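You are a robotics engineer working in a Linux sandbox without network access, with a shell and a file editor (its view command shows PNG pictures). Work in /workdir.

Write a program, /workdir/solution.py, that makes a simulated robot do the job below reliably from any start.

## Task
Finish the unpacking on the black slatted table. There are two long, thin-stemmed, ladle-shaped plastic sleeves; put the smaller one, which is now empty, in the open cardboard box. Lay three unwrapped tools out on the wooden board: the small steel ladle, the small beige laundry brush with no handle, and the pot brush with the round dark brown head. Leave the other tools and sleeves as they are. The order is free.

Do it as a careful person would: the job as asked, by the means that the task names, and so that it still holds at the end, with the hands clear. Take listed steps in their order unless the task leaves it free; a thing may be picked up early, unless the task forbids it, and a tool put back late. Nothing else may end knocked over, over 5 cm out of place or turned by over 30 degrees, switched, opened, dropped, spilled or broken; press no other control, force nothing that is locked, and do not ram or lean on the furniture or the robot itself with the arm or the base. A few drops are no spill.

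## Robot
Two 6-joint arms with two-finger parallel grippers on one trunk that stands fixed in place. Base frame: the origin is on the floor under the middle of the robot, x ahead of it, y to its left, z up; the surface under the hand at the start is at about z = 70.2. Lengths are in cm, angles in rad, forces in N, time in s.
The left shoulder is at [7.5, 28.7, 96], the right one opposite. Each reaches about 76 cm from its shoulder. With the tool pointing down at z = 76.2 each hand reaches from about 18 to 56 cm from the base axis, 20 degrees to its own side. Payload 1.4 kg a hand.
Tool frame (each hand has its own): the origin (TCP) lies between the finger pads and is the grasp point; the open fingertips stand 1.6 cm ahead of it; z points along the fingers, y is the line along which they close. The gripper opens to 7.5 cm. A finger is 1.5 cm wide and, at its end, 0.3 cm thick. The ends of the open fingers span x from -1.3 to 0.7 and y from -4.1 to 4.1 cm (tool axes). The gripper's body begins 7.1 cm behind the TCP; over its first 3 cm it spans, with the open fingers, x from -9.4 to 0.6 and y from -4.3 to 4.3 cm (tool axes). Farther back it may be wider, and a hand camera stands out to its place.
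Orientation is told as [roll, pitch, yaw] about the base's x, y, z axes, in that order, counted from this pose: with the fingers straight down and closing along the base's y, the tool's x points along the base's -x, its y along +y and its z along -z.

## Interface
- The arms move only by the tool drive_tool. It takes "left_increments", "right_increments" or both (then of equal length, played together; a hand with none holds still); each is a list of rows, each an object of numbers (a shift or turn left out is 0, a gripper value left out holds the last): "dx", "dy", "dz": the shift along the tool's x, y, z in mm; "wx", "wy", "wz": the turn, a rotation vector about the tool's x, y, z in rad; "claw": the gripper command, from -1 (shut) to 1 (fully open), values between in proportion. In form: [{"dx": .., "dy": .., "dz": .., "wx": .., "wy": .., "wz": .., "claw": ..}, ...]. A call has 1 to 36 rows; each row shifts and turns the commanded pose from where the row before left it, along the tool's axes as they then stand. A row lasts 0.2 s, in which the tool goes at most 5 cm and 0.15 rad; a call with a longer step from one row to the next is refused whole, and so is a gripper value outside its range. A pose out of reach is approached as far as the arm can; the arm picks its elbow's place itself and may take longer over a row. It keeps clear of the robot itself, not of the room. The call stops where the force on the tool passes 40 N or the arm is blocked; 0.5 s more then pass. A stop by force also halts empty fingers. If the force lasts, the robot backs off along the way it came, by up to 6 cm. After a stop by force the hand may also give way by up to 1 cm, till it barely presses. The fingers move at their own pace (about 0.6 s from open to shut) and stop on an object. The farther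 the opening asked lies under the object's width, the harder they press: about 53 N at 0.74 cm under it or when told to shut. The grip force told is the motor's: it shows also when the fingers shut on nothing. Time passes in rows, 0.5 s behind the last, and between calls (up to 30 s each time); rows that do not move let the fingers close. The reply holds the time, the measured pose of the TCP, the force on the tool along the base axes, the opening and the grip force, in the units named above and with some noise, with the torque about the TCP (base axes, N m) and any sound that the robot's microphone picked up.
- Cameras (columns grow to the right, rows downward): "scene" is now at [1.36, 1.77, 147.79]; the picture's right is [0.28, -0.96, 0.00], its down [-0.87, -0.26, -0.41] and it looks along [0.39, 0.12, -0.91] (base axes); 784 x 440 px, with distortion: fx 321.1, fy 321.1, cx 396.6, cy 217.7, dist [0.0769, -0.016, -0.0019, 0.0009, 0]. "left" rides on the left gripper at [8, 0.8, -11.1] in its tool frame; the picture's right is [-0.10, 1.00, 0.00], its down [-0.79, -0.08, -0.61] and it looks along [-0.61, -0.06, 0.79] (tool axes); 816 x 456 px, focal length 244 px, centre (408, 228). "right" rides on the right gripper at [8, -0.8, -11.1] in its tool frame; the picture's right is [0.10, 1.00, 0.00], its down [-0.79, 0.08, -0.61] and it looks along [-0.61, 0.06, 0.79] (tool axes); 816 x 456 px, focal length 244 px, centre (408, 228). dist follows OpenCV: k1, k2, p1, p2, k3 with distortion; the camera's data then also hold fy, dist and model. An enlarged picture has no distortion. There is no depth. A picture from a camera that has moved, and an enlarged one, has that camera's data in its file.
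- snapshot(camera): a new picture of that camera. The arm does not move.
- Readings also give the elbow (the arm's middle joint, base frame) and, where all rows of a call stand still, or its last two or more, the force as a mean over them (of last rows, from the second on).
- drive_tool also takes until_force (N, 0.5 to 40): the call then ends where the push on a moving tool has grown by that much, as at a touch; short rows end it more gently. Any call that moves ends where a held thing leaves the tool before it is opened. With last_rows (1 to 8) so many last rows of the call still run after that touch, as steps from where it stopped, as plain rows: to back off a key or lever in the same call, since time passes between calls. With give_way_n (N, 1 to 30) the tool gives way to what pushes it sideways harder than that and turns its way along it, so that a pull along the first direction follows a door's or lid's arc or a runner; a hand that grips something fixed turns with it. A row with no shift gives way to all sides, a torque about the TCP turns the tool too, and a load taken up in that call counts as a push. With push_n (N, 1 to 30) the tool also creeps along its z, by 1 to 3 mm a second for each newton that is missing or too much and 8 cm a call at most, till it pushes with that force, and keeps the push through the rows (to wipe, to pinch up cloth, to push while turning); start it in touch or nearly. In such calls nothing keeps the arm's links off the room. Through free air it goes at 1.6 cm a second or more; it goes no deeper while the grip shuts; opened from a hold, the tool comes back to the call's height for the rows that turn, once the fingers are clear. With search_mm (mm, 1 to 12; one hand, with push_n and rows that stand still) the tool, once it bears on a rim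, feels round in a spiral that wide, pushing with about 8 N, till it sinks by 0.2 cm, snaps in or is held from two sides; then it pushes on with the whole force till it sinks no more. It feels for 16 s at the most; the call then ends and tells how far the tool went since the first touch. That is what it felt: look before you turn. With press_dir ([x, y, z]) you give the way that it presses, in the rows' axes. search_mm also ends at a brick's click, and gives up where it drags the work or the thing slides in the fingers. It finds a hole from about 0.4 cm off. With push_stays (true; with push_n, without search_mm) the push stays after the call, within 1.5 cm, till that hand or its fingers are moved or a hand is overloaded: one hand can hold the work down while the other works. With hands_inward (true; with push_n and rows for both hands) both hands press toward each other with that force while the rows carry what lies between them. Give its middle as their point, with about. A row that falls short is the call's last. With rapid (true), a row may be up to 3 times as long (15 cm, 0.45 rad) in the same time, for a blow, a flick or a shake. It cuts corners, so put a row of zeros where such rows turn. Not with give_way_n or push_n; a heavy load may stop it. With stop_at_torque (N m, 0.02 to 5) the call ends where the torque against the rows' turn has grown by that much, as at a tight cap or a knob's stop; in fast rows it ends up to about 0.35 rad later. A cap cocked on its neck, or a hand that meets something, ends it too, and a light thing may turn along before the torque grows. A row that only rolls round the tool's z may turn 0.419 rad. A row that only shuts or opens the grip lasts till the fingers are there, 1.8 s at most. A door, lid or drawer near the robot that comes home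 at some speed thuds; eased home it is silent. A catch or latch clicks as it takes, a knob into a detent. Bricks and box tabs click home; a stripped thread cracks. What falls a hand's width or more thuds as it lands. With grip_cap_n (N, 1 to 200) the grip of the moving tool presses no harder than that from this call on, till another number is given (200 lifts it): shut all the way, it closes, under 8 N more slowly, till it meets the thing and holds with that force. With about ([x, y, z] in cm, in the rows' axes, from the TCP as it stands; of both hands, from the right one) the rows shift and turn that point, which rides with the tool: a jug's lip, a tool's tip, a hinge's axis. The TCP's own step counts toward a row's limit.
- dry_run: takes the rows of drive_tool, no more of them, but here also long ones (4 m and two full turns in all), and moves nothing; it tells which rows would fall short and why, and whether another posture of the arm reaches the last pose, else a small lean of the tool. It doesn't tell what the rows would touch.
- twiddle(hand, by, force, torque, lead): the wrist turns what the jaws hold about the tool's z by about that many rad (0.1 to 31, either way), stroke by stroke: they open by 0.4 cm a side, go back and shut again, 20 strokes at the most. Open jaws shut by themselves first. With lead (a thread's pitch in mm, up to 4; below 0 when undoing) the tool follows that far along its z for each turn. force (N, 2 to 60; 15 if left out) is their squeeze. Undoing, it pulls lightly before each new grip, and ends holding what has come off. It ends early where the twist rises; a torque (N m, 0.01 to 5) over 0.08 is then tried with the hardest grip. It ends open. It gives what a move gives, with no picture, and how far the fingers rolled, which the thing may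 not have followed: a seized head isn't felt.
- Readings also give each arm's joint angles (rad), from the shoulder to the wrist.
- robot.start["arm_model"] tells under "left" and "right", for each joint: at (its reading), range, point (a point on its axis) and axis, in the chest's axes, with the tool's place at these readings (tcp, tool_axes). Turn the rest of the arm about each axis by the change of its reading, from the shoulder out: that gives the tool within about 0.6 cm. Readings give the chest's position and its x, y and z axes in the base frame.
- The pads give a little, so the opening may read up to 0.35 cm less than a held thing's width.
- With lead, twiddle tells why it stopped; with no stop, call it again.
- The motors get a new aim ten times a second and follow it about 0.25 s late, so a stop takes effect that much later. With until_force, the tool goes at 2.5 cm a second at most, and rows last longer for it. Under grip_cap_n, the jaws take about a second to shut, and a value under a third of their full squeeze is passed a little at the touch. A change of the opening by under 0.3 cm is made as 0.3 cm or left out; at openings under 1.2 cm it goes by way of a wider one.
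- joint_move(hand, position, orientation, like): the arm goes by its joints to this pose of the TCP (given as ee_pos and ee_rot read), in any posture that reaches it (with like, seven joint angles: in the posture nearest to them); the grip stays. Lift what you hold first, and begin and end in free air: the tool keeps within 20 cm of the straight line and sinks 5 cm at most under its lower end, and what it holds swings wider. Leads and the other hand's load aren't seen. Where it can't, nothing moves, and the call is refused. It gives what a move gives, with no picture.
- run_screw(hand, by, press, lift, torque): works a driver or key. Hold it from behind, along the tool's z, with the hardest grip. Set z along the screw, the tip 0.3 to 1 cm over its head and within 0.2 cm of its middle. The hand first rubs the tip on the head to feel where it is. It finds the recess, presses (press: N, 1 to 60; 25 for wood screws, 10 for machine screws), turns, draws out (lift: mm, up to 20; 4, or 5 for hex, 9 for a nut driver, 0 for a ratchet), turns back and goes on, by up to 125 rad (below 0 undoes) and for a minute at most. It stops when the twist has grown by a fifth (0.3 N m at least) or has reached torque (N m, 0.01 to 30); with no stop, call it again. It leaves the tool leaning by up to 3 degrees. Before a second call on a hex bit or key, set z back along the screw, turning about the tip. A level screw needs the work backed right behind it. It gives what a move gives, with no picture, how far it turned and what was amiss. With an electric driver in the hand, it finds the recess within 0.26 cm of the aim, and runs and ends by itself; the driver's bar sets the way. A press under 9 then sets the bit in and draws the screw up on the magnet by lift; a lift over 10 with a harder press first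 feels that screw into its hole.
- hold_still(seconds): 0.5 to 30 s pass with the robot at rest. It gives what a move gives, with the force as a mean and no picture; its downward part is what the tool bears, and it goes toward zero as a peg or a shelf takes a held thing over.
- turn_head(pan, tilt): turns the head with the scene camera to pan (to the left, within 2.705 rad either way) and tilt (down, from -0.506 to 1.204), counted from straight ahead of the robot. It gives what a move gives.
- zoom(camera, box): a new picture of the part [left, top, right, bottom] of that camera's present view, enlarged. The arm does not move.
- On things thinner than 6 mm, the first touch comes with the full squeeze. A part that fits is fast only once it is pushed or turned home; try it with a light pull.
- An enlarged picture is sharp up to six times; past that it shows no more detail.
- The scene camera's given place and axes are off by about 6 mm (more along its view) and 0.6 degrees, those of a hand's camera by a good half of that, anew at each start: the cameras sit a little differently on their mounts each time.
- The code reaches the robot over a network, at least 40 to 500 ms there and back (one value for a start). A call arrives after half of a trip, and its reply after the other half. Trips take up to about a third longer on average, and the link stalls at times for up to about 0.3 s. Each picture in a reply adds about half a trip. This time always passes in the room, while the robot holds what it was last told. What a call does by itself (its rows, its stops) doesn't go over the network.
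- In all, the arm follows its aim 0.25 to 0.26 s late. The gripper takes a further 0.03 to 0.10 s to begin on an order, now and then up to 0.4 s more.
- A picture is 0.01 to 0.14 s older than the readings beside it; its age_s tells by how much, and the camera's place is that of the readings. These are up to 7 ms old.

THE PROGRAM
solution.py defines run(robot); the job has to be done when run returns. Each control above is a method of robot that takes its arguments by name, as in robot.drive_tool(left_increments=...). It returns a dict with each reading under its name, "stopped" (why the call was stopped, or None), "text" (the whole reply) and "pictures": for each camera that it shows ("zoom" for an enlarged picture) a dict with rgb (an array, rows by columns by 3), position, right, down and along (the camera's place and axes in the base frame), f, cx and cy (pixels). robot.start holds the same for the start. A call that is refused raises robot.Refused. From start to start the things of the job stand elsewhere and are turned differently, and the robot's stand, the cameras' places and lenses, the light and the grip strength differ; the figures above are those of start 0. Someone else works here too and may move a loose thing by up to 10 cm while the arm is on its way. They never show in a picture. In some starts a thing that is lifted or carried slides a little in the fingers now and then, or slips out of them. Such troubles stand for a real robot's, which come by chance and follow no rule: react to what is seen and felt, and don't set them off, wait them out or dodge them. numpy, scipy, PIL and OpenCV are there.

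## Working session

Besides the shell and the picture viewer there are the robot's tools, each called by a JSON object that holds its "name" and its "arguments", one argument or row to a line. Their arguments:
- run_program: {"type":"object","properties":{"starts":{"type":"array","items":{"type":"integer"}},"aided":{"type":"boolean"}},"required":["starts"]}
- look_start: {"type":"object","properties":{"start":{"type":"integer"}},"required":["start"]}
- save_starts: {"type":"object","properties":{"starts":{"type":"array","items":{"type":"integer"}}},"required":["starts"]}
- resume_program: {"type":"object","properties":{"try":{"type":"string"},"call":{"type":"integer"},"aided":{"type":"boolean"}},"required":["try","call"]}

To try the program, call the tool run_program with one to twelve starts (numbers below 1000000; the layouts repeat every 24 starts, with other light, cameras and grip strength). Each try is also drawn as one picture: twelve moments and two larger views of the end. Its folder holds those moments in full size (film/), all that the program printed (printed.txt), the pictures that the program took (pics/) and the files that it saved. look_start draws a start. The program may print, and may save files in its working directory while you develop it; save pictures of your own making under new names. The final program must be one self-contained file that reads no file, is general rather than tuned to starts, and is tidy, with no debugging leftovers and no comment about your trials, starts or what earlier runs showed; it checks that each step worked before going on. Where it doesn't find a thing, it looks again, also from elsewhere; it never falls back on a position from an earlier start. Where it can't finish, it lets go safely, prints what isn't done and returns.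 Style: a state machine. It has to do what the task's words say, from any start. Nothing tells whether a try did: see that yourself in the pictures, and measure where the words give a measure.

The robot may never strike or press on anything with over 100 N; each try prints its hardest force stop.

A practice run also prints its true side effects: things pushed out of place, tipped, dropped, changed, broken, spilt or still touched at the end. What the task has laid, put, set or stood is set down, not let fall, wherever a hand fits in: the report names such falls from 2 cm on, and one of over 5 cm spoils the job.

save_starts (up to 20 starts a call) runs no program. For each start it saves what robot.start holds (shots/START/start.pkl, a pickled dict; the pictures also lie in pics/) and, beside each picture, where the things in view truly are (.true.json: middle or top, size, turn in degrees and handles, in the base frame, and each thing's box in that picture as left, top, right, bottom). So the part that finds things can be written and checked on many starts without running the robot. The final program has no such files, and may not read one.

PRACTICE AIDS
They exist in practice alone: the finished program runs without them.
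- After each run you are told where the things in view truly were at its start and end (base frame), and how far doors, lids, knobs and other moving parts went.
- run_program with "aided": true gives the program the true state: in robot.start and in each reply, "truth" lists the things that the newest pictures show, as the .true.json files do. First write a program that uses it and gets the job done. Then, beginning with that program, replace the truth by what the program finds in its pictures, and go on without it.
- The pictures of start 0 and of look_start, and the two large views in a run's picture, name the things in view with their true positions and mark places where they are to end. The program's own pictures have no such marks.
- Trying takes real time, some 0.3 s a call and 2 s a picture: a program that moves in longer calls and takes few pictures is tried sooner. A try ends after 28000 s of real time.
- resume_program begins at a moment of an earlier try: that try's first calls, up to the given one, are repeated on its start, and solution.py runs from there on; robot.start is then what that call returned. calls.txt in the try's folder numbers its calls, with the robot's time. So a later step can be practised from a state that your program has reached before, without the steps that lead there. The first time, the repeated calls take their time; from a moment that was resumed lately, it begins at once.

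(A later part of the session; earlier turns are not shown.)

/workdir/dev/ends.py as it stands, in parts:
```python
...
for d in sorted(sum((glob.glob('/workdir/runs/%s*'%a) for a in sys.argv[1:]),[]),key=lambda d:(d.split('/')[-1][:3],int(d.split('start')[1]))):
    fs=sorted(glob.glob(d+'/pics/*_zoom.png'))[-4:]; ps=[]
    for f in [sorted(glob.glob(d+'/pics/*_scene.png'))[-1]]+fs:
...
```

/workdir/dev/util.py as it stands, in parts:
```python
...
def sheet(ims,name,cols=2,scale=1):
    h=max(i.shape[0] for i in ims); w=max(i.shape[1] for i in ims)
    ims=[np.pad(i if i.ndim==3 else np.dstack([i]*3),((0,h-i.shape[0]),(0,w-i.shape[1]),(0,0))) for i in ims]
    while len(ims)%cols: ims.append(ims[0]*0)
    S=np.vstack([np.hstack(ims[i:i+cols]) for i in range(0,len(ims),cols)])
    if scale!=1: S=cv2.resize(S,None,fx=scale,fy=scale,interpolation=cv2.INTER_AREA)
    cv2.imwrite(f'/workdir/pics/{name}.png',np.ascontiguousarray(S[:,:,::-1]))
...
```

{"name": "run_program", "arguments": {
  "starts": [25,49,73,97],
  "aided": true
}}

```text
start 25: the program ran to its end; ended at 661 s after 264 calls; force stops 0; side effects: none; picture: runs/056_start25/film.png
truly, at the start (base frame, cm): sauce ladle sleeve middle [45.0, -40.1, 70.9]; dispatch carton middle [48.7, -76.2, 76.7], turned -128.0 degrees; sauce ladle middle [71.6, -58.3, 70.5], turned 134.0 degrees; wooden board middle [76.4, -36.8, 71.3], turned 135.0 degrees; laundry brush middle [47.9, -20.4, 71.4], turned -36.0 degrees; coir pot brush middle [10.8, -49.1, 74.6], turned 151.0 degrees; nylon pot brush middle [17.9, -46.0, 73.9], turned 139.0 degrees; ladle sleeve middle [26.4, -30.2, 71.1]; laundry brush sleeve middle [33.0, -27.5, 71.8]; wok turner middle [17.7, -36.0, 71.1], turned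 145.0 degrees; laundry brush middle [32.6, -27.2, 71.4], turned 137.0 degrees; sisal pot brush middle [18.2, -44.2, 71.9], turned 144.0 degrees; skimmer middle [16.7, -41.0, 71.3], turned 150.0 degrees; shoe brush middle [22.9, -15.1, 71.9], turned 126.0 degrees; shoe brush sleeve middle [24.7, -13.8, 71.4]; red-handled pot brush middle [13.7, -49.2, 71.6], turned 156.0 degrees
truly, at the end (base frame, cm): sauce ladle sleeve middle [51.8, -77.4, 71.6]; dispatch carton middle [48.7, -76.2, 76.7], turned -128.0 degrees; sauce ladle middle [73.5, -36.3, 73.0], turned 159.0 degrees; wooden board middle [76.4, -36.8, 71.3], turned 135.0 degrees; laundry brush middle [73.7, -31.0, 73.6], turned 2.0 degrees; coir pot brush middle [74.3, -41.9, 74.0], turned -30.0 degrees; red-handled pot brush middle [13.7, -49.0, 71.6], turned 157.0 degrees; nylon pot brush middle [17.9, -46.0, 73.9], turned 139.0 degrees; sisal pot brush middle [18.2, -44.2, 71.9], turned 144.0 degrees; skimmer middle [16.7, -41.0, 71.3], turned 150.0 degrees; wok turner middle [17.7, -36.0, 71.1], turned 145.0 degrees
Done: the sleeve is in the box, the tools on the board.

start 49: the program ran to its end; ended at 865 s after 394 calls; force stops 0; side effects: none; picture: runs/056_start49/film.png
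truly, at the start (base frame, cm): sauce ladle sleeve middle [45.0, -40.1, 70.9]; dispatch carton middle [48.7, -76.2, 76.7], turned -128.0 degrees; sauce ladle middle [71.6, -58.3, 70.5], turned 134.0 degrees; wooden board middle [76.4, -36.8, 71.3], turned 135.0 degrees; laundry brush middle [47.9, -20.4, 71.4], turned -36.0 degrees; coir pot brush middle [10.8, -49.1, 74.6], turned 151.0 degrees; nylon pot brush middle [17.9, -46.0, 73.9], turned 139.0 degrees; skimmer middle [16.7, -41.0, 71.3], turned 150.0 degrees; sisal pot brush middle [18.2, -44.2, 71.9], turned 144.0 degrees; laundry brush sleeve middle [33.0, -27.5, 71.8]; laundry brush middle [32.6, -27.2, 71.4], turned 137.0 degrees; ladle sleeve middle [26.4, -30.2, 71.1]; wok turner middle [17.7, -36.0, 71.1], turned 145.0 degrees; red-handled pot brush middle [13.7, -49.2, 71.6], turned 156.0 degrees; flat brush middle [43.8, -29.6, 71.5], turned 124.0 degrees; flat brush sleeve middle [44.0, -29.9, 71.0]
truly, at the end (base frame, cm): sauce ladle sleeve middle [52.2, -75.4, 71.8]; dispatch carton middle [48.7, -76.2, 76.7], turned -128.0 degrees; sauce ladle middle [73.9, -35.7, 73.1], turned 161.0 degrees; wooden board middle [76.4, -36.8, 71.3], turned 135.0 degrees; laundry brush middle [73.0, -30.6, 73.6], turned 20.0 degrees; coir pot brush middle [72.5, -40.9, 74.0], turned -26.0 degrees; red-handled pot brush middle [13.7, -49.1, 71.6], turned 157.0 degrees; nylon pot brush middle [17.9, -46.0, 73.9], turned 139.0 degrees; sisal pot brush middle [18.2, -44.2, 71.9], turned 144.0 degrees; skimmer middle [16.7, -41.0, 71.3], turned 150.0 degrees; wok turner middle [17.7, -36.0, 71.1], turned 145.0 degrees
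Not done: laundry brush.

start 73: the program ran to its end; ended at 684 s after 260 calls; force stops 0; side effects: none; picture: runs/056_start73/film.png
truly, at the start (base frame, cm): sauce ladle sleeve middle [45.0, -40.1, 70.9]; dispatch carton middle [48.7, -76.2, 76.7], turned -128.0 degrees; sauce ladle middle [71.6, -58.3, 70.5], turned 134.0 degrees; wooden board middle [76.4, -36.8, 71.3], turned 135.0 degrees; laundry brush middle [47.9, -20.4, 71.4], turned -36.0 degrees; coir pot brush middle [10.8, -49.1, 74.6], turned 151.0 degrees; laundry brush sleeve middle [33.0, -27.5, 71.8]; ladle sleeve middle [26.4, -30.2, 71.1]; laundry brush middle [32.6, -27.2, 71.4], turned 137.0 degrees; nylon pot brush middle [17.9, -46.0, 73.9], turned 139.0 degrees; wok turner middle [17.7, -36.0, 71.1], turned 145.0 degrees; skimmer middle [16.7, -41.0, 71.3], turned 150.0 degrees; sisal pot brush middle [18.2, -44.2, 71.9], turned 144.0 degrees; shoe brush middle [22.9, -15.1, 71.9], turned 126.0 degrees; shoe brush sleeve middle [24.7, -13.8, 71.4]; flat brush middle [43.8, -29.6, 71.5], turned 124.0 degrees
truly, at the end (base frame, cm): sauce ladle sleeve middle [51.6, -76.7, 71.8]; dispatch carton middle [48.3, -75.9, 76.7], turned -128.0 degrees; sauce ladle middle [74.6, -34.2, 73.0], turned 169.0 degrees; wooden board middle [76.4, -36.8, 71.3], turned 135.0 degrees; laundry brush middle [73.9, -29.3, 73.6], turned -11.0 degrees; coir pot brush middle [74.1, -39.8, 74.0], turned -18.0 degrees; red-handled pot brush middle [13.7, -49.1, 71.6], turned 157.0 degrees; nylon pot brush middle [17.9, -46.0, 73.9], turned 139.0 degrees; sisal pot brush middle [18.2, -44.2, 71.9], turned 144.0 degrees; skimmer middle [16.7, -41.0, 71.3], turned 150.0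 degrees; wok turner middle [17.7, -36.0, 71.1], turned 145.0 degrees
truly, parts that move: soap button slides from 0 (shut) to 3 (open) mm: -0 at the start, -0 to -0 on the way, -0 at the end
Interrupted in grasp: the fingers closed to 0.0 cm on the laundry brush
Interrupted in grasp: the fingers closed to 0.0 cm on the laundry brush
Interrupted in align: the hand does not see the pot brush
Done: the sleeve is in the box, the tools on the board.

start 97: the program ran to its end; ended at 523 s after 190 calls; force stops 0; side effects: none; picture: runs/056_start97/film.png
truly, at the start (base frame, cm): sauce ladle sleeve middle [45.0, -40.1, 70.9]; dispatch carton middle [48.7, -76.2, 76.7], turned -128.0 degrees; sauce ladle middle [71.6, -58.3, 70.5], turned 134.0 degrees; wooden board middle [76.4, -36.8, 71.3], turned 135.0 degrees; laundry brush middle [47.9, -20.4, 71.4], turned -36.0 degrees; coir pot brush middle [10.8, -49.1, 74.6], turned 151.0 degrees; ladle sleeve middle [26.4, -30.2, 71.1]; laundry brush sleeve middle [33.0, -27.5, 71.8]; laundry brush middle [32.6, -27.2, 71.4], turned 137.0 degrees; nylon pot brush middle [17.9, -46.0, 73.9], turned 139.0 degrees; wok turner middle [17.7, -36.0, 71.1], turned 145.0 degrees; sisal pot brush middle [18.2, -44.2, 71.9], turned 144.0 degrees; skimmer middle [16.7, -41.0, 71.3], turned 150.0 degrees; shoe brush middle [22.9, -15.1, 71.9], turned 126.0 degrees; shoe brush sleeve middle [24.7, -13.8, 71.4]; flat brush middle [43.8, -29.6, 71.5], turned 124.0 degrees
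truly, at the end (base frame, cm): sauce ladle sleeve middle [52.3, -78.0, 71.8]; dispatch carton middle [48.4, -76.0, 76.7], turned -128.0 degrees; sauce ladle middle [74.2, -34.1, 73.0], turned 173.0 degrees; wooden board middle [76.4, -36.8, 71.3], turned 135.0 degrees; laundry brush middle [72.5, -28.6, 73.6], turned 35.0 degrees; coir pot brush middle [74.9, -39.8, 74.0], turned -16.0 degrees; red-handled pot brush middle [13.7, -49.2, 71.6], turned 156.0 degrees; nylon pot brush middle [17.9, -46.0, 73.9], turned 139.0 degrees; sisal pot brush middle [18.2, -44.2, 71.9], turned 144.0 degrees; skimmer middle [16.7, -41.0, 71.3], turned 150.0 degrees; wok turner middle [17.7, -36.0, 71.1], turned 145.0 degrees
Done: the sleeve is in the box, the tools on the board.
```

```bash
cd /workdir/dev; python3 - <<'E'
import sys,glob,json,cv2,numpy as np
from util import sheet
from m import *
ims=[]
for d in sorted(glob.glob('/workdir/runs/056*')):
    fs=sorted(glob.glob(d+'/pics/*_zoom.png'))[-4:]
    im=cv2.imread(fs[0])[:,:,::-1]; im=np.uint8(255*(im/255)**.7)[0:280,220:620]; im=cv2.resize(im,None,fx=2,fy=2,interpolation=cv2.INTER_CUBIC)
    cv2.putText(im,d.split('start')[1],(4,24),0,.8,(255,255,0),2); ims.append(im)
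sheet(ims,'a',2)
E
grep -E "plan|PRINT|shut|head laundry|SCOUT" ../runs/056_start49/log.txt | sed 's/  */ /g' | cut -c1-140
```

```text
 20 40.4 find#12 head laundry brush [0.69] [48.8 -20.8 134.4 70.2] err [0.9 -0.4 -9.6]
 20 40.4 plan laundry brush drag right merit 0.93 place 0.0 head -123 lean 20 -> [52.0 -21.0 134.4 70.2] cpu 1.6
 48 109.8 find#21 head laundry brush [0.7, 0.69] [52.4 -21.4 134.4 70.2] err [0.8 -0.6 -7.6]
 48 109.8 plan laundry brush right merit 0.30 place 0.0 head 180 lean 50 -> [73.8 -31.5 -161.5 72.4] cpu 0.5
 61 159.8 shut 6.26
 80 193.6 find#32 head laundry brush [0.81] [73.4 -31.9 -155.5 72.4] err [0.7 -0.7 3.5]
 80 193.6 plan sleeve right merit -0.67 place -2.0 head 180 lean 0 -> [52.8 -77.6 -129.1 70.8] cpu 4.2
 94 244.2 shut pinch 0.2 3.0
114 286.2 find#43 head laundry brush [0.81] [73.4 -31.9 -155.5 72.4] err [0.7 -0.7 3.5]
114 286.2 plan ladle right merit -0.43 place 0.5 head 194 lean 54 -> [74.0 -37.0 160.5 72.4] cpu 0.8
136 343.9 shut 1.54
154 371.3 find#55 head laundry brush [0.77] [73.6 -31.4 -155.5 72.4] err [0.7 -0.7 4.5]
154 371.3 SCOUT
159 417.0 plan pot brush right merit 0.79 place -3.5 head 180 lean -20 -> [56.0 -15.0 -45.0 70.2] cpu 7.9
172 452.2 shut 1.83
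176 474.3 plan pot brush right merit 0.91 place -3.5 head 180 lean -20 -> [56.0 -15.0 -45.0 70.2] cpu 4.2
195 511.5 find#67 head laundry brush [0.77] [73.5 -31.4 -155.5 72.4] err [0.6 -0.7 4.5]
195 511.5 plan pot brush right merit 0.41 place -4.8 head 0 lean 46 -> [75.2 -42.3 -30.4 72.4] cpu 0.9
211 548.5 shut 1.74
230 587.2 find#80 head laundry brush [0.57, 0.57] None 
230 587.2 SCOUT
271 658.5 find#103 head laundry brush [0.57] None 
271 658.5 SCOUT
312 725.2 find#126 head laundry brush [0.57] None 
312 725.2 SCOUT
353 794.9 find#149 head laundry brush [0.56] None 
353 794.9 SCOUT
394 864.2 find#172 head laundry brush [0.56] None 
394 864.2 PRINT Not done: laundry brush.
```

View /workdir/pics/a.png

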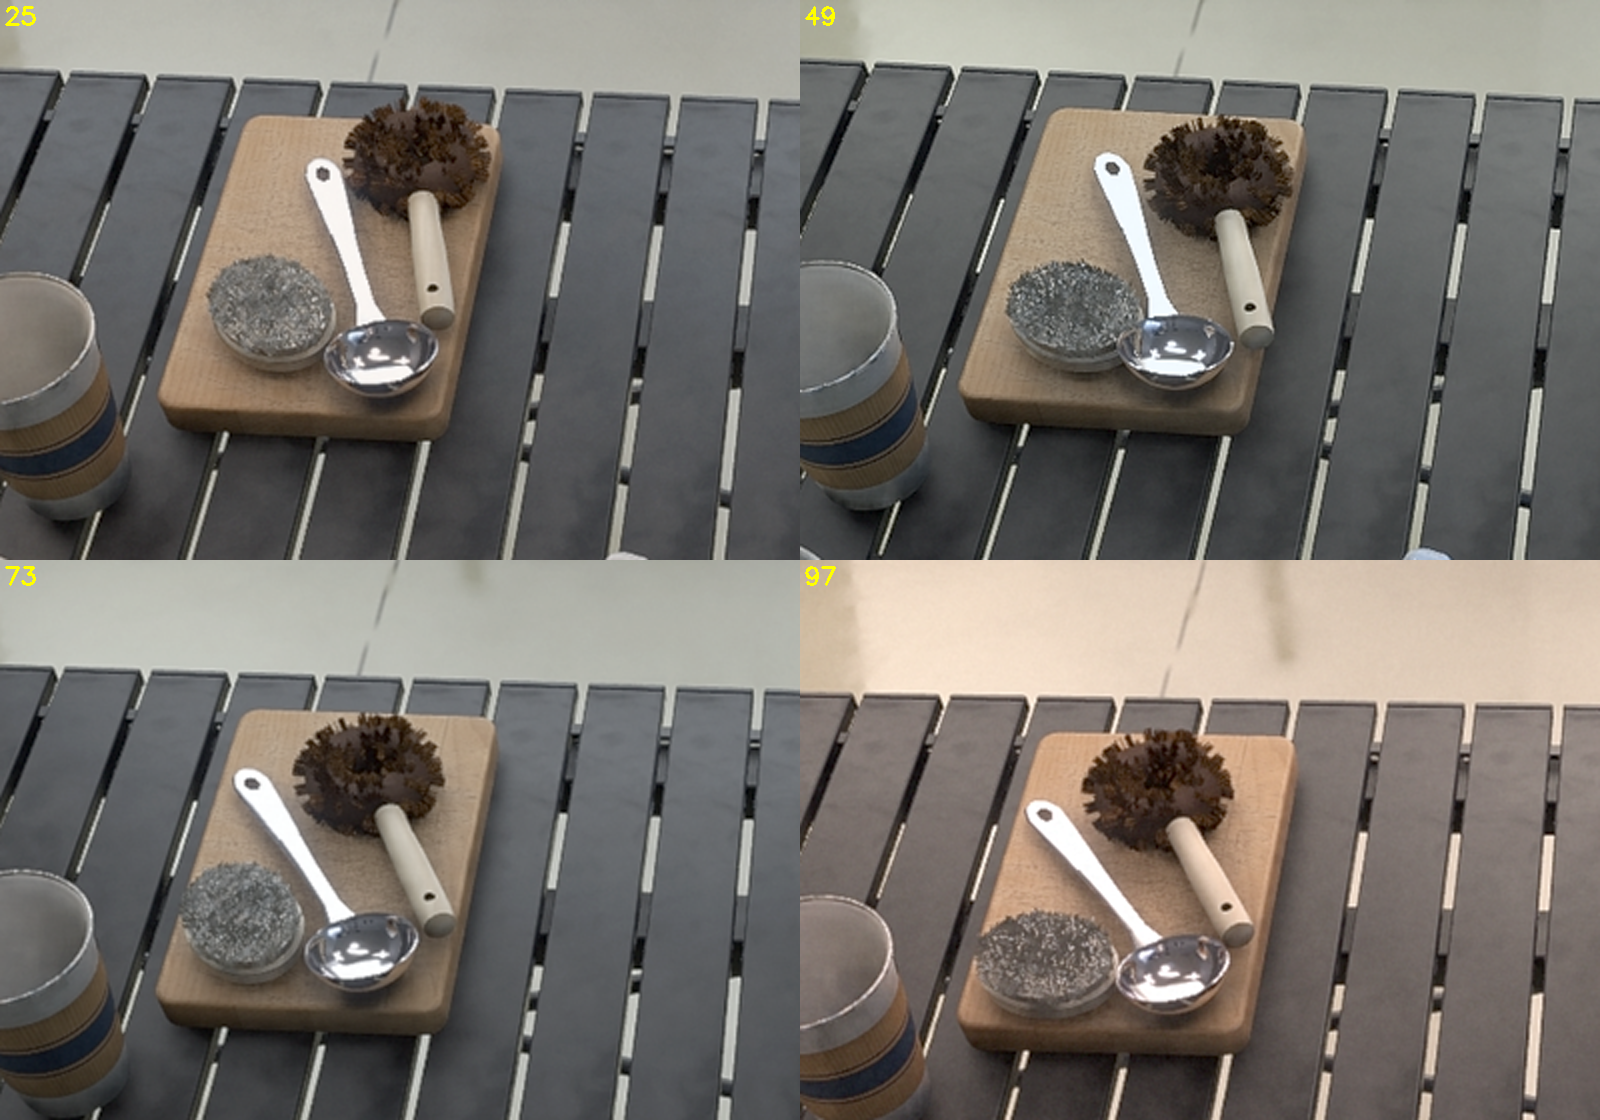

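```bash
cd /workdir/dev && cat mk.sh && sh mk.sh final && cd /workdir && python3 -c "import solution; print('ok')" && wc -l solution.py && grep -n -E "open\(|truth|pickle|imwrite|np\.save|\.save\(|start [0-9]|trial|debug|TODO" solution.py; awk 'length>120' solution.py | wc -l
```

```text
cd /workdir/dev; cat m1.py m2.py m3.py m4.py m5.py > m.py
if [ "$1" = final ]; then cp m.py ../solution.py; else cat m.py tail.py > ../solution.py; fi
ok
1674 solution.py
695:    def open(self, width):
1340:            arm.open(5.0)
1373:            arm.open(7.5)
1430:        self.arm.open(7.5)
1477:        arm.open(grip.opening)
1510:        arm.open(drag.opening)
1531:        arm.open(STROKE_OPENING)
1618:        self.arm.open(max(GRIPS[self.plan.name].release, self.arm.opening))
1
```

{"name": "run_program", "arguments": {
  "starts": [78,79,80,81,82,83,84,85,86,87]
}}

```text
start 78: the program ran to its end; ended at 706 s after 297 calls; force stops 0; side effects: none; picture: runs/057_start78/film.png
truly, at the start (base frame, cm): sauce ladle sleeve middle [54.9, -8.5, 70.9]; dispatch carton middle [38.6, 17.6, 76.7], turned 88.0 degrees; sauce ladle middle [23.8, -9.9, 70.6], turned 20.0 degrees; wooden board middle [35.0, -33.0, 71.3], turned 0.0 degrees; laundry brush middle [60.6, -35.8, 71.4], turned -75.0 degrees; coir pot brush middle [72.7, 22.1, 74.6], turned 16.0 degrees; paper cup middle [50.5, -45.0, 75.8], turned -90.0 degrees
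truly, at the end (base frame, cm): sauce ladle sleeve middle [38.8, 20.4, 72.1]; dispatch carton middle [38.6, 17.6, 76.7], turned 88.0 degrees; sauce ladle middle [35.5, -27.9, 73.0], turned -6.0 degrees; wooden board middle [35.0, -33.0, 71.3], turned 0.0 degrees; laundry brush middle [27.2, -33.1, 73.6], turned 166.0 degrees; coir pot brush middle [38.1, -15.8, 71.8], turned 7.0 degrees; paper cup middle [50.5, -45.0, 75.8], turned -90.0 degrees
Interrupted in set_down: stopped in row 21 (left hand): the held thing left the tool; the commanded pose is now the measured one
Interrupted in grasp: the fingers closed to 0.0 cm on the pot brush
Interrupted in grasp: the fingers closed to 0.0 cm on the pot brush
Interrupted in grasp: the fingers closed to 0.0 cm on the pot brush
Interrupted in grasp: the fingers closed to 0.0 cm on the pot brush
Interrupted in grasp: the fingers closed to 0.0 cm on the pot brush
Interrupted in grasp: the fingers closed to 0.0 cm on the pot brush
Interrupted in grasp: the fingers closed to 0.0 cm on the pot brush
Not done: pot brush.

start 79: the program ran to its end; ended at 690 s after 298 calls; force stops 11, the hardest at 40 N; side effects: none; picture: runs/057_start79/film.png
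truly, at the start (base frame, cm): sauce ladle sleeve middle [54.9, -8.5, 70.9]; dispatch carton middle [31.8, 14.6, 76.7], turned -95.0 degrees; sauce ladle middle [24.1, -12.3, 70.6], turned -3.0 degrees; wooden board middle [35.0, -33.0, 71.3], turned 0.0 degrees; laundry brush middle [60.6, -35.8, 71.4], turned -68.0 degrees; coir pot brush middle [72.7, 22.1, 74.6], turned 16.0 degrees; paper cup middle [50.5, -45.0, 75.8], turned -90.0 degrees
truly, at the end (base frame, cm): sauce ladle sleeve middle [55.3, -8.9, 71.3]; dispatch carton middle [31.8, 14.6, 76.7], turned -95.0 degrees; sauce ladle middle [36.0, -27.9, 73.0], turned -5.0 degrees; wooden board middle [35.0, -33.0, 71.3], turned 0.0 degrees; laundry brush middle [27.7, -32.5, 73.6], turned 169.0 degrees; coir pot brush middle [34.7, -36.6, 74.0], turned 14.0 degrees; paper cup middle [50.5, -45.0, 75.8], turned -90.0 degrees
Interrupted in grasp: the fingers closed to 0.0 cm on the ladle
Interrupted in carry: stopped in row 10 (right hand): the force on the tool passed its limit at 40 N (the readings are from after the stop); the commanded pose is now the measured one
Interrupted in carry: stopped in row 9 (right hand): the force on the tool passed its limit at 40 N (the readings are from after the stop); the commanded pose is now the measured one
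Interrupted in carry: stopped in row 9 (right hand): the force on the tool passed its limit at 40 N (the readings are from after the stop); the commanded pose is now the measured one
Interrupted in carry: stopped in row 10 (right hand): the force on the tool passed its limit at 40 N (the readings are from after the stop); the commanded pose is now the measured one
Interrupted in carry: stopped in row 9 (right hand): the force on the tool passed its limit at 40 N (the readings are from after the stop); the commanded pose is now the measured one
Interrupted in carry: stopped in row 11 (right hand): the force on the tool passed its limit at 40 N (the readings are from after the stop); the commanded pose is now the measured one
Interrupted in carry: stopped in row 9 (right hand): the force on the tool passed its limit at 40 N (the readings are from after the stop); the commanded pose is now the measured one
Interrupted in carry: stopped in row 9 (right hand): the force on the tool passed its limit at 40 N (the readings are from after the stop); the commanded pose is now the measured one
Interrupted in carry: stopped in row 27 (right hand): the force on the tool passed its limit at 40 N (the readings are from after the stop); the commanded pose is now the measured one
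Interrupted in carry: stopped in row 22 (right hand): the force on the tool passed its limit at 40 N (the readings are from after the stop); the commanded pose is now the measured one
Interrupted in finish: stopped in row 22 (right hand): the force on the tool passed its limit at 40 N (the readings are from after the stop); the commanded pose is now the measured one
Not done: sleeve.

start 80: the program ran to its end; ended at 439 s after 220 calls; force stops 0; side effects: none; picture: runs/057_start80/film.png
truly, at the start (base frame, cm): sauce ladle sleeve middle [59.9, -3.5, 70.9]; dispatch carton middle [35.1, 22.7, 76.7], turned -85.0 degrees; sauce ladle middle [28.7, -12.9, 70.6], turned -22.0 degrees; wooden board middle [40.0, -28.0, 71.3], turned 0.0 degrees; laundry brush middle [71.9, -30.7, 71.4], turned 102.0 degrees; coir pot brush middle [77.7, 27.1, 74.6], turned 16.0 degrees; paper cup middle [55.5, -40.0, 75.8], turned -90.0 degrees
truly, at the end (base frame, cm): sauce ladle sleeve middle [36.0, 21.3, 71.9]; dispatch carton middle [35.1, 22.7, 76.7], turned -85.0 degrees; sauce ladle middle [41.8, -22.9, 73.0], turned -8.0 degrees; wooden board middle [40.0, -28.0, 71.3], turned 0.0 degrees; laundry brush middle [33.5, -27.7, 73.6], turned -156.0 degrees; coir pot brush middle [39.9, -32.1, 74.0], turned 13.0 degrees
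Done: the sleeve is in the box, the tools on the board.

start 81: the program ran to its end; ended at 391 s after 189 calls; force stops 0; side effects: none; picture: runs/057_start81/film.png
truly, at the start (base frame, cm): sauce ladle sleeve middle [54.9, 1.5, 70.9]; dispatch carton middle [28.2, 16.5, 76.7], turned -95.0 degrees; sauce ladle middle [35.5, -8.4, 70.8], turned 171.0 degrees; wooden board middle [35.0, -23.0, 71.3], turned 0.0 degrees; laundry brush middle [56.4, -15.2, 71.4], turned 170.0 degrees; coir pot brush middle [72.7, 32.1, 74.6], turned 16.0 degrees; paper cup middle [50.5, -35.0, 75.8], turned -90.0 degrees
truly, at the end (base frame, cm): sauce ladle sleeve middle [28.5, 15.2, 71.7]; dispatch carton middle [28.2, 16.5, 76.7], turned -95.0 degrees; sauce ladle middle [34.0, -18.3, 73.0], turned -173.0 degrees; wooden board middle [35.0, -23.0, 71.3], turned 0.0 degrees; laundry brush middle [32.7, -23.6, 73.6], turned 158.0 degrees; coir pot brush middle [38.5, -27.5, 74.0], turned 15.0 degrees
Interrupted in carry: stopped in row 7 (right hand): the held thing left the tool; the commanded pose is now the measured one
Done: the sleeve is in the box, the tools on the board.

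start 82: the program ran to its end; ended at 627 s after 226 calls; force stops 2, the hardest at 93 N; side effects: brush coir is still touched; picture: runs/057_start82/film.png
truly, at the start (base frame, cm): sauce ladle sleeve middle [54.9, 1.5, 70.9]; dispatch carton middle [26.9, 21.6, 76.7], turned 90.0 degrees; sauce ladle middle [27.4, -7.2, 70.8], turned -23.0 degrees; wooden board middle [35.0, -23.0, 71.3], turned 0.0 degrees; laundry brush middle [58.9, -17.7, 71.4], turned -113.0 degrees; coir pot brush middle [72.7, 32.1, 74.6], turned 16.0 degrees; paper cup middle [50.5, -35.0, 75.8], turned -90.0 degrees; burnt milk pan middle [57.0, -60.0, 75.1], turned -80.0 degrees; oil dish middle [63.5, -36.5, 72.5], turned -90.0 degrees
truly, at the end (base frame, cm): sauce ladle sleeve middle [26.3, 22.4, 71.9]; dispatch carton middle [26.9, 21.6, 76.7], turned 90.0 degrees; sauce ladle middle [37.2, -17.3, 73.0], turned -6.0 degrees; wooden board middle [35.0, -23.0, 71.3], turned 0.0 degrees; laundry brush middle [28.5, -22.5, 73.6], turned 16.0 degrees; coir pot brush middle [36.3, -4.2, 71.7], turned -1.0 degrees; flat brush sleeve middle [62.8, -5.0, 71.0]; paper cup middle [50.5, -35.0, 75.8], turned -90.0 degrees; laundry brush sleeve middle [72.3, 1.1, 71.8]
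Interrupted in calibrate: the arm fell short
Interrupted in carry: stopped in row 12 (left hand): the force on the tool passed its limit at 93 N (the readings are from after the stop); the commanded pose is now the measured one
Interrupted in carry: stopped in row 35 (left hand): the force on the tool passed its limit at 40 N (the readings are from after the stop); the commanded pose is now the measured one
Interrupted in set_down: the arm fell short
Interrupted in go_on: the arm fell short
Interrupted in go_on: the arm fell short
Interrupted in go_on: the arm fell short
Interrupted in go_on: the arm fell short
Interrupted in go_on: the arm fell short
Interrupted in go_on: the arm fell short
Interrupted in go_on: the arm fell short
Interrupted in go_on: the arm fell short
Interrupted in go_on: the arm fell short
Interrupted in go_on: the arm fell short
Interrupted in go_on: the arm fell short
Interrupted in go_on: the arm fell short
Interrupted in go_on: the arm fell short
Interrupted in go_on: the arm fell short
Interrupted in go_on: the arm fell short
Interrupted in go_on: the arm fell short
Interrupted in go_on: the arm fell short
Interrupted in go_on: the arm fell short
Interrupted in go_on: the arm fell short
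Interrupted in go_on: the arm fell short
Interrupted in go_on: the arm fell short
Interrupted in finish: the arm fell short
Interrupted in finish: the arm fell short
Interrupted in finish: the arm fell short
Interrupted in finish: the arm fell short
Not done: pot brush.

start 83: the program ran to its end; ended at 442 s after 233 calls; force stops 0; side effects: none; picture: runs/057_start83/film.png
truly, at the start (base frame, cm): sauce ladle sleeve middle [59.9, -3.5, 70.9]; dispatch carton middle [32.2, 18.0, 76.7], turned 80.0 degrees; sauce ladle middle [28.8, -11.6, 70.6], turned -13.0 degrees; wooden board middle [40.0, -28.0, 71.3], turned 0.0 degrees; laundry brush middle [63.9, -19.6, 71.4], turned 174.0 degrees; coir pot brush middle [77.7, 27.1, 74.6], turned 16.0 degrees
truly, at the end (base frame, cm): sauce ladle sleeve middle [31.2, 20.0, 71.9]; dispatch carton middle [32.2, 18.0, 76.7], turned 80.0 degrees; sauce ladle middle [41.9, -22.5, 73.0], turned -7.0 degrees; wooden board middle [40.0, -28.0, 71.3], turned 0.0 degrees; laundry brush middle [33.1, -27.9, 73.6], turned -156.0 degrees; coir pot brush middle [40.6, -31.9, 74.0], turned 15.0 degrees
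Interrupted in carry: stopped in row 13 (right hand): the held thing left the tool; the commanded pose is now the measured one
Interrupted in carry: stopped in row 6 (right hand): the held thing left the tool; the commanded pose is now the measured one
Done: the sleeve is in the box, the tools on the board.

start 84: the program ran to its end; ended at 329 s after 173 calls; force stops 0; side effects: none; picture: runs/057_start84/film.png
truly, at the start (base frame, cm): sauce ladle sleeve middle [54.9, -8.5, 70.9]; dispatch carton middle [26.9, 15.4, 76.7], turned -90.0 degrees; sauce ladle middle [31.5, -12.8, 70.8], turned -174.0 degrees; wooden board middle [35.0, -33.0, 71.3], turned 0.0 degrees; laundry brush middle [64.7, -28.0, 71.4], turned 41.0 degrees; coir pot brush middle [72.7, 22.1, 74.6], turned 16.0 degrees; paper cup middle [50.5, -45.0, 75.8], turned -90.0 degrees; flat brush sleeve middle [62.8, -15.0, 71.0]; oil dish middle [63.5, -46.5, 72.5], turned -90.0 degrees; red-handled pot brush middle [70.6, 20.1, 71.6], turned 21.0 degrees; nylon pot brush middle [69.8, 14.8, 73.9], turned 4.0 degrees; skimmer middle [74.2, 12.2, 71.3], turned 15.0 degrees; sisal pot brush middle [70.8, 13.4, 71.9], turned 9.0 degrees; laundry brush sleeve middle [72.3, -8.9, 71.8]; burnt milk pan middle [57.0, -70.0, 75.1], turned -80.0 degrees
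truly, at the end (base frame, cm): sauce ladle sleeve middle [27.3, 16.7, 71.8]; dispatch carton middle [26.9, 15.4, 76.7], turned -90.0 degrees; sauce ladle middle [34.4, -27.6, 73.0], turned -174.0 degrees; wooden board middle [35.0, -33.0, 71.3], turned 0.0 degrees; laundry brush middle [32.8, -33.1, 73.6], turned -25.0 degrees; coir pot brush middle [37.7, -38.0, 74.0], turned 14.0 degrees; paper cup middle [50.5, -45.0, 75.8], turned -90.0 degrees
Done: the sleeve is in the box, the tools on the board.

start 85: the program ran to its end; ended at 370 s after 173 calls; force stops 0; side effects: none; picture: runs/057_start85/film.png
truly, at the start (base frame, cm): sauce ladle sleeve middle [54.9, -3.5, 70.9]; dispatch carton middle [34.4, 15.0, 76.7], turned -6.0 degrees; sauce ladle middle [23.3, -9.3, 70.6], turned 9.0 degrees; wooden board middle [35.0, -28.0, 71.3], turned 0.0 degrees; laundry brush middle [65.5, -20.0, 71.4], turned 67.0 degrees; coir pot brush middle [72.7, 27.1, 74.6], turned 16.0 degrees; paper cup middle [50.5, -40.0, 75.8], turned -90.0 degrees
truly, at the end (base frame, cm): sauce ladle sleeve middle [36.3, 13.8, 71.7]; dispatch carton middle [34.4, 15.0, 76.7], turned -6.0 degrees; sauce ladle middle [36.6, -22.7, 73.0], turned -6.0 degrees; wooden board middle [35.0, -28.0, 71.3], turned 0.0 degrees; laundry brush middle [28.0, -27.7, 73.6], turned 78.0 degrees; coir pot brush middle [35.5, -32.0, 74.0], turned 13.0 degrees; paper cup middle [50.5, -40.0, 75.8], turned -90.0 degrees
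Done: the sleeve is in the box, the tools on the board.

start 86: the program ran to its end; ended at 558 s after 316 calls; force stops 1, the hardest at 40 N; side effects: none; picture: runs/057_start86/film.png
truly, at the start (base frame, cm): sauce ladle sleeve middle [54.9, 1.5, 70.9]; dispatch carton middle [33.1, 18.9, 76.7], turned -2.0 degrees; sauce ladle middle [28.1, -4.6, 70.8], turned 149.0 degrees; wooden board middle [35.0, -23.0, 71.3], turned 0.0 degrees; laundry brush middle [62.5, -21.0, 71.4], turned -68.0 degrees; coir pot brush middle [72.7, 32.1, 74.6], turned 16.0 degrees; paper cup middle [50.5, -35.0, 75.8], turned -90.0 degrees; oil dish middle [63.5, -36.5, 72.5], turned -90.0 degrees; burnt milk pan middle [57.0, -60.0, 75.1], turned -80.0 degrees
truly, at the end (base frame, cm): sauce ladle sleeve middle [33.7, 18.9, 71.8]; dispatch carton middle [33.1, 18.9, 76.7], turned -2.0 degrees; sauce ladle middle [28.1, -4.6, 70.8], turned 149.0 degrees; wooden board middle [35.0, -23.0, 71.3], turned 0.0 degrees; laundry brush middle [34.5, -23.4, 73.6], turned -14.0 degrees; coir pot brush middle [39.3, -17.5, 74.0], turned -18.0 degrees
Interrupted in grasp: the arm fell short
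Interrupted in grasp: the arm fell short
Interrupted in grasp: the arm fell short
Interrupted in grasp: the arm fell short
Interrupted in grasp: the arm fell short
Interrupted in grasp: the arm fell short
Interrupted in grasp: the arm fell short
Interrupted in grasp: the arm fell short
Interrupted in carry: stopped in row 14 (left hand): the force on the tool passed its limit at 40 N (the readings are from after the stop); the commanded pose is now the measured one
Not done: ladle.

start 87: the program ran to its end; ended at 486 s after 210 calls; force stops 0; side effects: none; picture: runs/057_start87/film.png
truly, at the start (base frame, cm): sauce ladle sleeve middle [54.9, -8.5, 70.9]; dispatch carton middle [29.7, 11.8, 76.7], turned -90.0 degrees; sauce ladle middle [23.5, -14.1, 70.6], turned -26.0 degrees; wooden board middle [35.0, -33.0, 71.3], turned 0.0 degrees; laundry brush middle [64.0, -34.0, 71.4], turned 79.0 degrees; coir pot brush middle [72.7, 22.1, 74.6], turned 16.0 degrees; paper cup middle [50.5, -45.0, 75.8], turned -90.0 degrees
truly, at the end (base frame, cm): sauce ladle sleeve middle [29.8, 11.7, 72.1]; dispatch carton middle [29.7, 11.8, 76.7], turned -90.0 degrees; sauce ladle middle [36.2, -28.4, 73.0], turned -6.0 degrees; wooden board middle [35.0, -33.0, 71.3], turned 0.0 degrees; laundry brush middle [28.4, -33.5, 73.6], turned -157.0 degrees; coir pot brush middle [37.2, -37.6, 74.0], turned 11.0 degrees; paper cup middle [50.5, -45.0, 75.8], turned -90.0 degrees
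Interrupted in carry: stopped in row 7 (right hand): the held thing left the tool; the commanded pose is now the measured one
Done: the sleeve is in the box, the tools on the board.
```

```bash
cd /workdir; ls runs | tail -12; ls runs/057_start78; cat dev/m1.py
```

```text
056_start73
056_start97
057_start78
057_start79
057_start80
057_start81
057_start82
057_start83
057_start84
057_start85
057_start86
057_start87
calls.txt
film
film.png
pics
printed.txt
solution.py
"""Finish the unpacking: the small sleeve goes in the box, three tools go on the board.

A state machine surveys the table, moves one thing, and surveys again until all is in place.
Lengths are in cm and angles in rad, in the robot's base frame. A "frame" is (position, axes).
"""
from collections import Counter, namedtuple
from itertools import islice, product, takewhile

import cv2
import numpy as np
from scipy.ndimage import map_coordinates
from scipy.optimize import least_squares
from scipy.spatial.distance import cdist
from scipy.spatial.transform import Rotation

# ------------------------------------------------------------------ geometry

TABLE = 70.2
BOARD = (12.0, 8.0, 2.2)      # half length, half width, height
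BOX = (15.5, 9.5, 13.0)
BOARD_TOP, BOX_FLOOR = TABLE + BOARD[2], TABLE + 0.6
PLATE = (16.0, 42.0, 86.5)    # the plate that carries the arms: front edge, half width, top
CAMERA = (8.0, 0.0, -11.1)    # where a hand's camera sits in its tool frame
UP = np.array([0.0, 0.0, 1.0])
FINGERS_DOWN = np.diag([-1.0, 1.0, -1.0])


def wrap(angle, period=2 * np.pi):
    return (angle + period / 2) % period - period / 2


def ramp(value, zero, one):
    return np.clip((value - zero) / (one - zero), 0, 1)


def turn(vector):
    return cv2.Rodrigues(np.asarray(vector, float))[0]


def turn_between(axes, goal):
    """The rotation vector, along `axes`, that turns them into `goal`."""
    return Rotation.from_matrix(axes.T @ goal).as_rotvec()


def level(yaw):
    return np.array([np.cos(yaw), np.sin(yaw), 0.0])


def attitude(yaw, pitch):
    return turn([0, 0, yaw]) @ turn([0, -pitch, 0])


def tool_axes(heading, lean):
    """Fingers that close level and lean from straight down toward the heading."""
    return attitude(heading, lean) @ FINGERS_DOWN


def moved(frame, shift):
    return frame[0] + shift, frame[1]


class Pose(namedtuple('Pose', 'x y yaw z pitch roll', defaults=(TABLE, 0.0, 0.0))):
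    """Where a thing lies: the middle of its underside and the way its long axis points."""

    @property
    def at(self):
        return np.array([self.x, self.y, self.z])

    @property
    def axes(self):
        return attitude(self.yaw, self.pitch) @ turn([self.roll, 0, 0])

    def outward(self, points):
        return self.at + np.asarray(points) @ self.axes.T

    def inward(self, points):
        return (np.asarray(points) - self.at) @ self.axes

    def distance(self, other):
        return np.hypot(self.x - other.x, self.y - other.y)

    def is_like(self, other):
        return self.distance(other) < 1.8 and np.linalg.norm(turn_between(self.axes, other.axes)) < 0.22


def ride(frame, old, new):
    """Where a frame gets to if it stays fixed to a thing that goes from one pose to another."""
    return new.outward(old.inward(frame[0])), new.axes @ old.axes.T @ frame[1]


# ------------------------------------------------------------------ the things

def hoop(x, half_width, z, half_height):
    a = np.linspace(0, 2 * np.pi, 12, endpoint=False)
    return np.column_stack([np.full(12, x), half_width * np.cos(a), z + half_height * np.sin(a)])


def oval(x, z, half_length, half_width, rise=0.0):
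    a = np.linspace(0, 2 * np.pi, 28, endpoint=False)
    return np.column_stack([x + half_length * np.cos(a), half_width * np.sin(a), z + rise * np.cos(a)])


def oblong(z, half_length, half_width):
    return np.array([[i * half_length, j * half_width, z] for i, j in product((1, -1), repeat=2)])


def part(look, *outlines):
    return look, np.vstack(outlines)


def row_of_posts(start, end, radius, top):
    count = int(np.hypot(*np.subtract(end, start)) / 1.2) + 2
    return [(x, y, radius, top) for x, y in np.linspace(start, end, count)]


def fence(half_length, half_width, radius, top):
    corners = oblong(0, half_length, half_width)[[0, 1, 3, 2, 0], :2]
    return sum((row_of_posts(a, b, radius, top) for a, b in zip(corners, corners[1:])), [])


# parts: convex pieces, hindmost first, and how each looks; posts: the bulk as upright cylinders (x, y, radius, top);
# period: the turn after which it looks the same; cell: map resolution to search at;
# fill: how strongly its inside shows its look; sure: the least score of a real sighting.
Model = namedtuple('Model', 'parts posts period cell fill sure')
MODELS = {
    'board': Model(
        [part('wood', oblong(0.2, 12, 8), oblong(2.05, 12, 8))],
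        fence(11, 7, 1, 2.2) + row_of_posts((-5, 0), (5, 0), 6.5, 2.2),
        np.pi, 0.8, 0.6, 0.55),
    'box': Model(
        [part('wood', oblong(0, 15.3, 9.3), oblong(13, 15.5, 9.5),
              oblong(4.2, 17.4, 9.3), oblong(4.2, 15.3, 11.35))],
        fence(15.3, 9.3, 0.4, 13) + fence(16, 10, 0.5, 10.5) + fence(16.8, 10.8, 0.6, 7),
        np.pi, 0.8, 0.7, 0.55),
    'cup': Model(
        [part('wood', oval(0, 2.2, 3.4, 3.4), oval(0, 9, 4.2, 4.2)),
         part('pale', oval(0, 9, 4.2, 4.2), oval(0, 11.2, 4.6, 4.6))],
        [(0, 0, 4.5, 11.2)],
        0.1, 0.4, 0.5, 0.47),
    'sleeve': Model(
        [part('white', hoop(-11.4, 3.5, 1, 1), hoop(-6.3, 3.5, 1.5, 1.5), hoop(-3.8, 1.7, 0.9, 0.9)),
         part('white', hoop(-3.8, 1.6, 0.8, 0.8), hoop(11.2, 1.6, 0.7, 0.7))],
        [(-7.7, 0, 3.8, 3.3)] + row_of_posts((-4, 0), (9.7, 0), 1.6, 1.6)
        + [(-10.4, y, 1, 3.3) for y in (-2.6, 2.6)],
        2 * np.pi, 0.4, 0.5, 0.6),
    'ladle': Model(
        [part('rings', oval(7.8, 2.8, 3.05, 3.05, rise=0.65)),
         part('lines', hoop(5, 0.75, 2.2, 0.1), hoop(3, 0.55, 1.9, 0.1)),
         part('lines', hoop(3, 0.55, 1.9, 0.1), hoop(-9.3, 1, 0.3, 0.1), hoop(-10.8, 0.4, 0.15, 0.1))],
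        [(7.8, 0, 3.05, 3.2)] + row_of_posts((4, 0), (-3, 0), 0.7, 2.2) + row_of_posts((-4, 0), (-9.9, 0), 1, 1.3),
        2 * np.pi, 0.28, None, 0.42),
    'laundry brush': Model(
        [part('napped', oval(0, 0.2, 4, 3.2), oval(0, 1, 4, 3.2), oval(0, 2.4, 3.8, 3))],
        [(x, 0, 3.15, 2.4) for x in (-0.9, 0.9)],
        np.pi, 0.4, 0.6, 0.65),
    'pot brush': Model(
        [part('pale', hoop(-8.75, 0.65, 1.6, 0.65), hoop(-8.5, 0.93, 1.6, 0.93), hoop(0.6, 0.88, 1.6, 0.88)),
         part('dark', *(oval(4.6, z, r, r) for z, r in ((0, 3), (0.8, 3.9), (2.3, 3.9), (3, 3))))],
        [(4.7, 0, 4, 3.3)] + row_of_posts((-7.8, 0), (0, 0), 0.95, 2.5),
        2 * np.pi, 0.4, 0.6, 0.45),
}

# How the brushes show from close by; against the light only the laundry brush's bristles do.
GUISES = {
    'laundry brush': ([part('pale', MODELS['laundry brush'].parts[0][1])],
                      [part('grainy', oval(0, 2, 4.3, 3.5), oval(0, 2.5, 4.3, 3.5))]),
    'pot brush': (MODELS['pot brush'].parts,),
}

# places: where along it the fingers may close, best first; height: of the TCP over its underside;
# lead: how far ahead of the TCP they bear on it; skews: by how much they may be off square;
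# opening and release: finger gaps to take it and to let it go; force: the squeeze;
# widths: the gaps at which it is held; droop: how far its ends may hang.
Grip = namedtuple('Grip', 'places height lead skews opening release force widths droop')
GRIPS = {
    'laundry brush': Grip((0,), 2.0, 0.8, (0, -0.2, 0.2), 7.5, 7.5, 25, (5.6, 7.1), 1),
    'ladle': Grip((2.2, 0.5), 2.1, 0, (0, -0.25, 0.25), 4.5, 2.7, 30, (0.6, 2.5), 1.5),
    'sleeve': Grip((-2, -0.8), 2.0, 0, (0,), 4.6, 4.6, 1.5, (0.1, 3.6), 7),
    'pot brush': Grip((-3.5, -4.8, -6.2), 2.2, 0, (0,), 3.4, 2.9, 40, (1.3, 2.5), 13),
}
TOOLS = ('laundry brush', 'ladle', 'pot brush')
PROPPED = dict(z=TABLE + 2.9, pitch=0.3)          # the pot brush with its head on another brush
ON_EDGE = dict(z=TABLE + 3.2, roll=np.pi / 2)     # the laundry brush, as it may land after a fall


def posts_of(name, pose):
    """A thing's bulk in the base frame, as rows of x, y, radius, top."""
    posts = np.array(MODELS[name].posts, float)
    tops = pose.outward(posts[:, [0, 1, 3]])
    return np.column_stack([tops[:, :2], posts[:, 2], tops[:, 2]])


def inset(name, pose, holder, size):
    """How far a thing stays inside the outline of the board or box; below zero it sticks out."""
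    posts = posts_of(name, pose)
    inside = np.subtract(size[:2], abs(holder.inward(posts[:, [0, 1, 3]])[:, :2]))
    return (inside.min(1) - posts[:, 2]).min()


def gap(posts, others):
    return (cdist(posts[:, :2], others[:, :2]) - posts[:, 2:3] - others[:, 2]).min()
```

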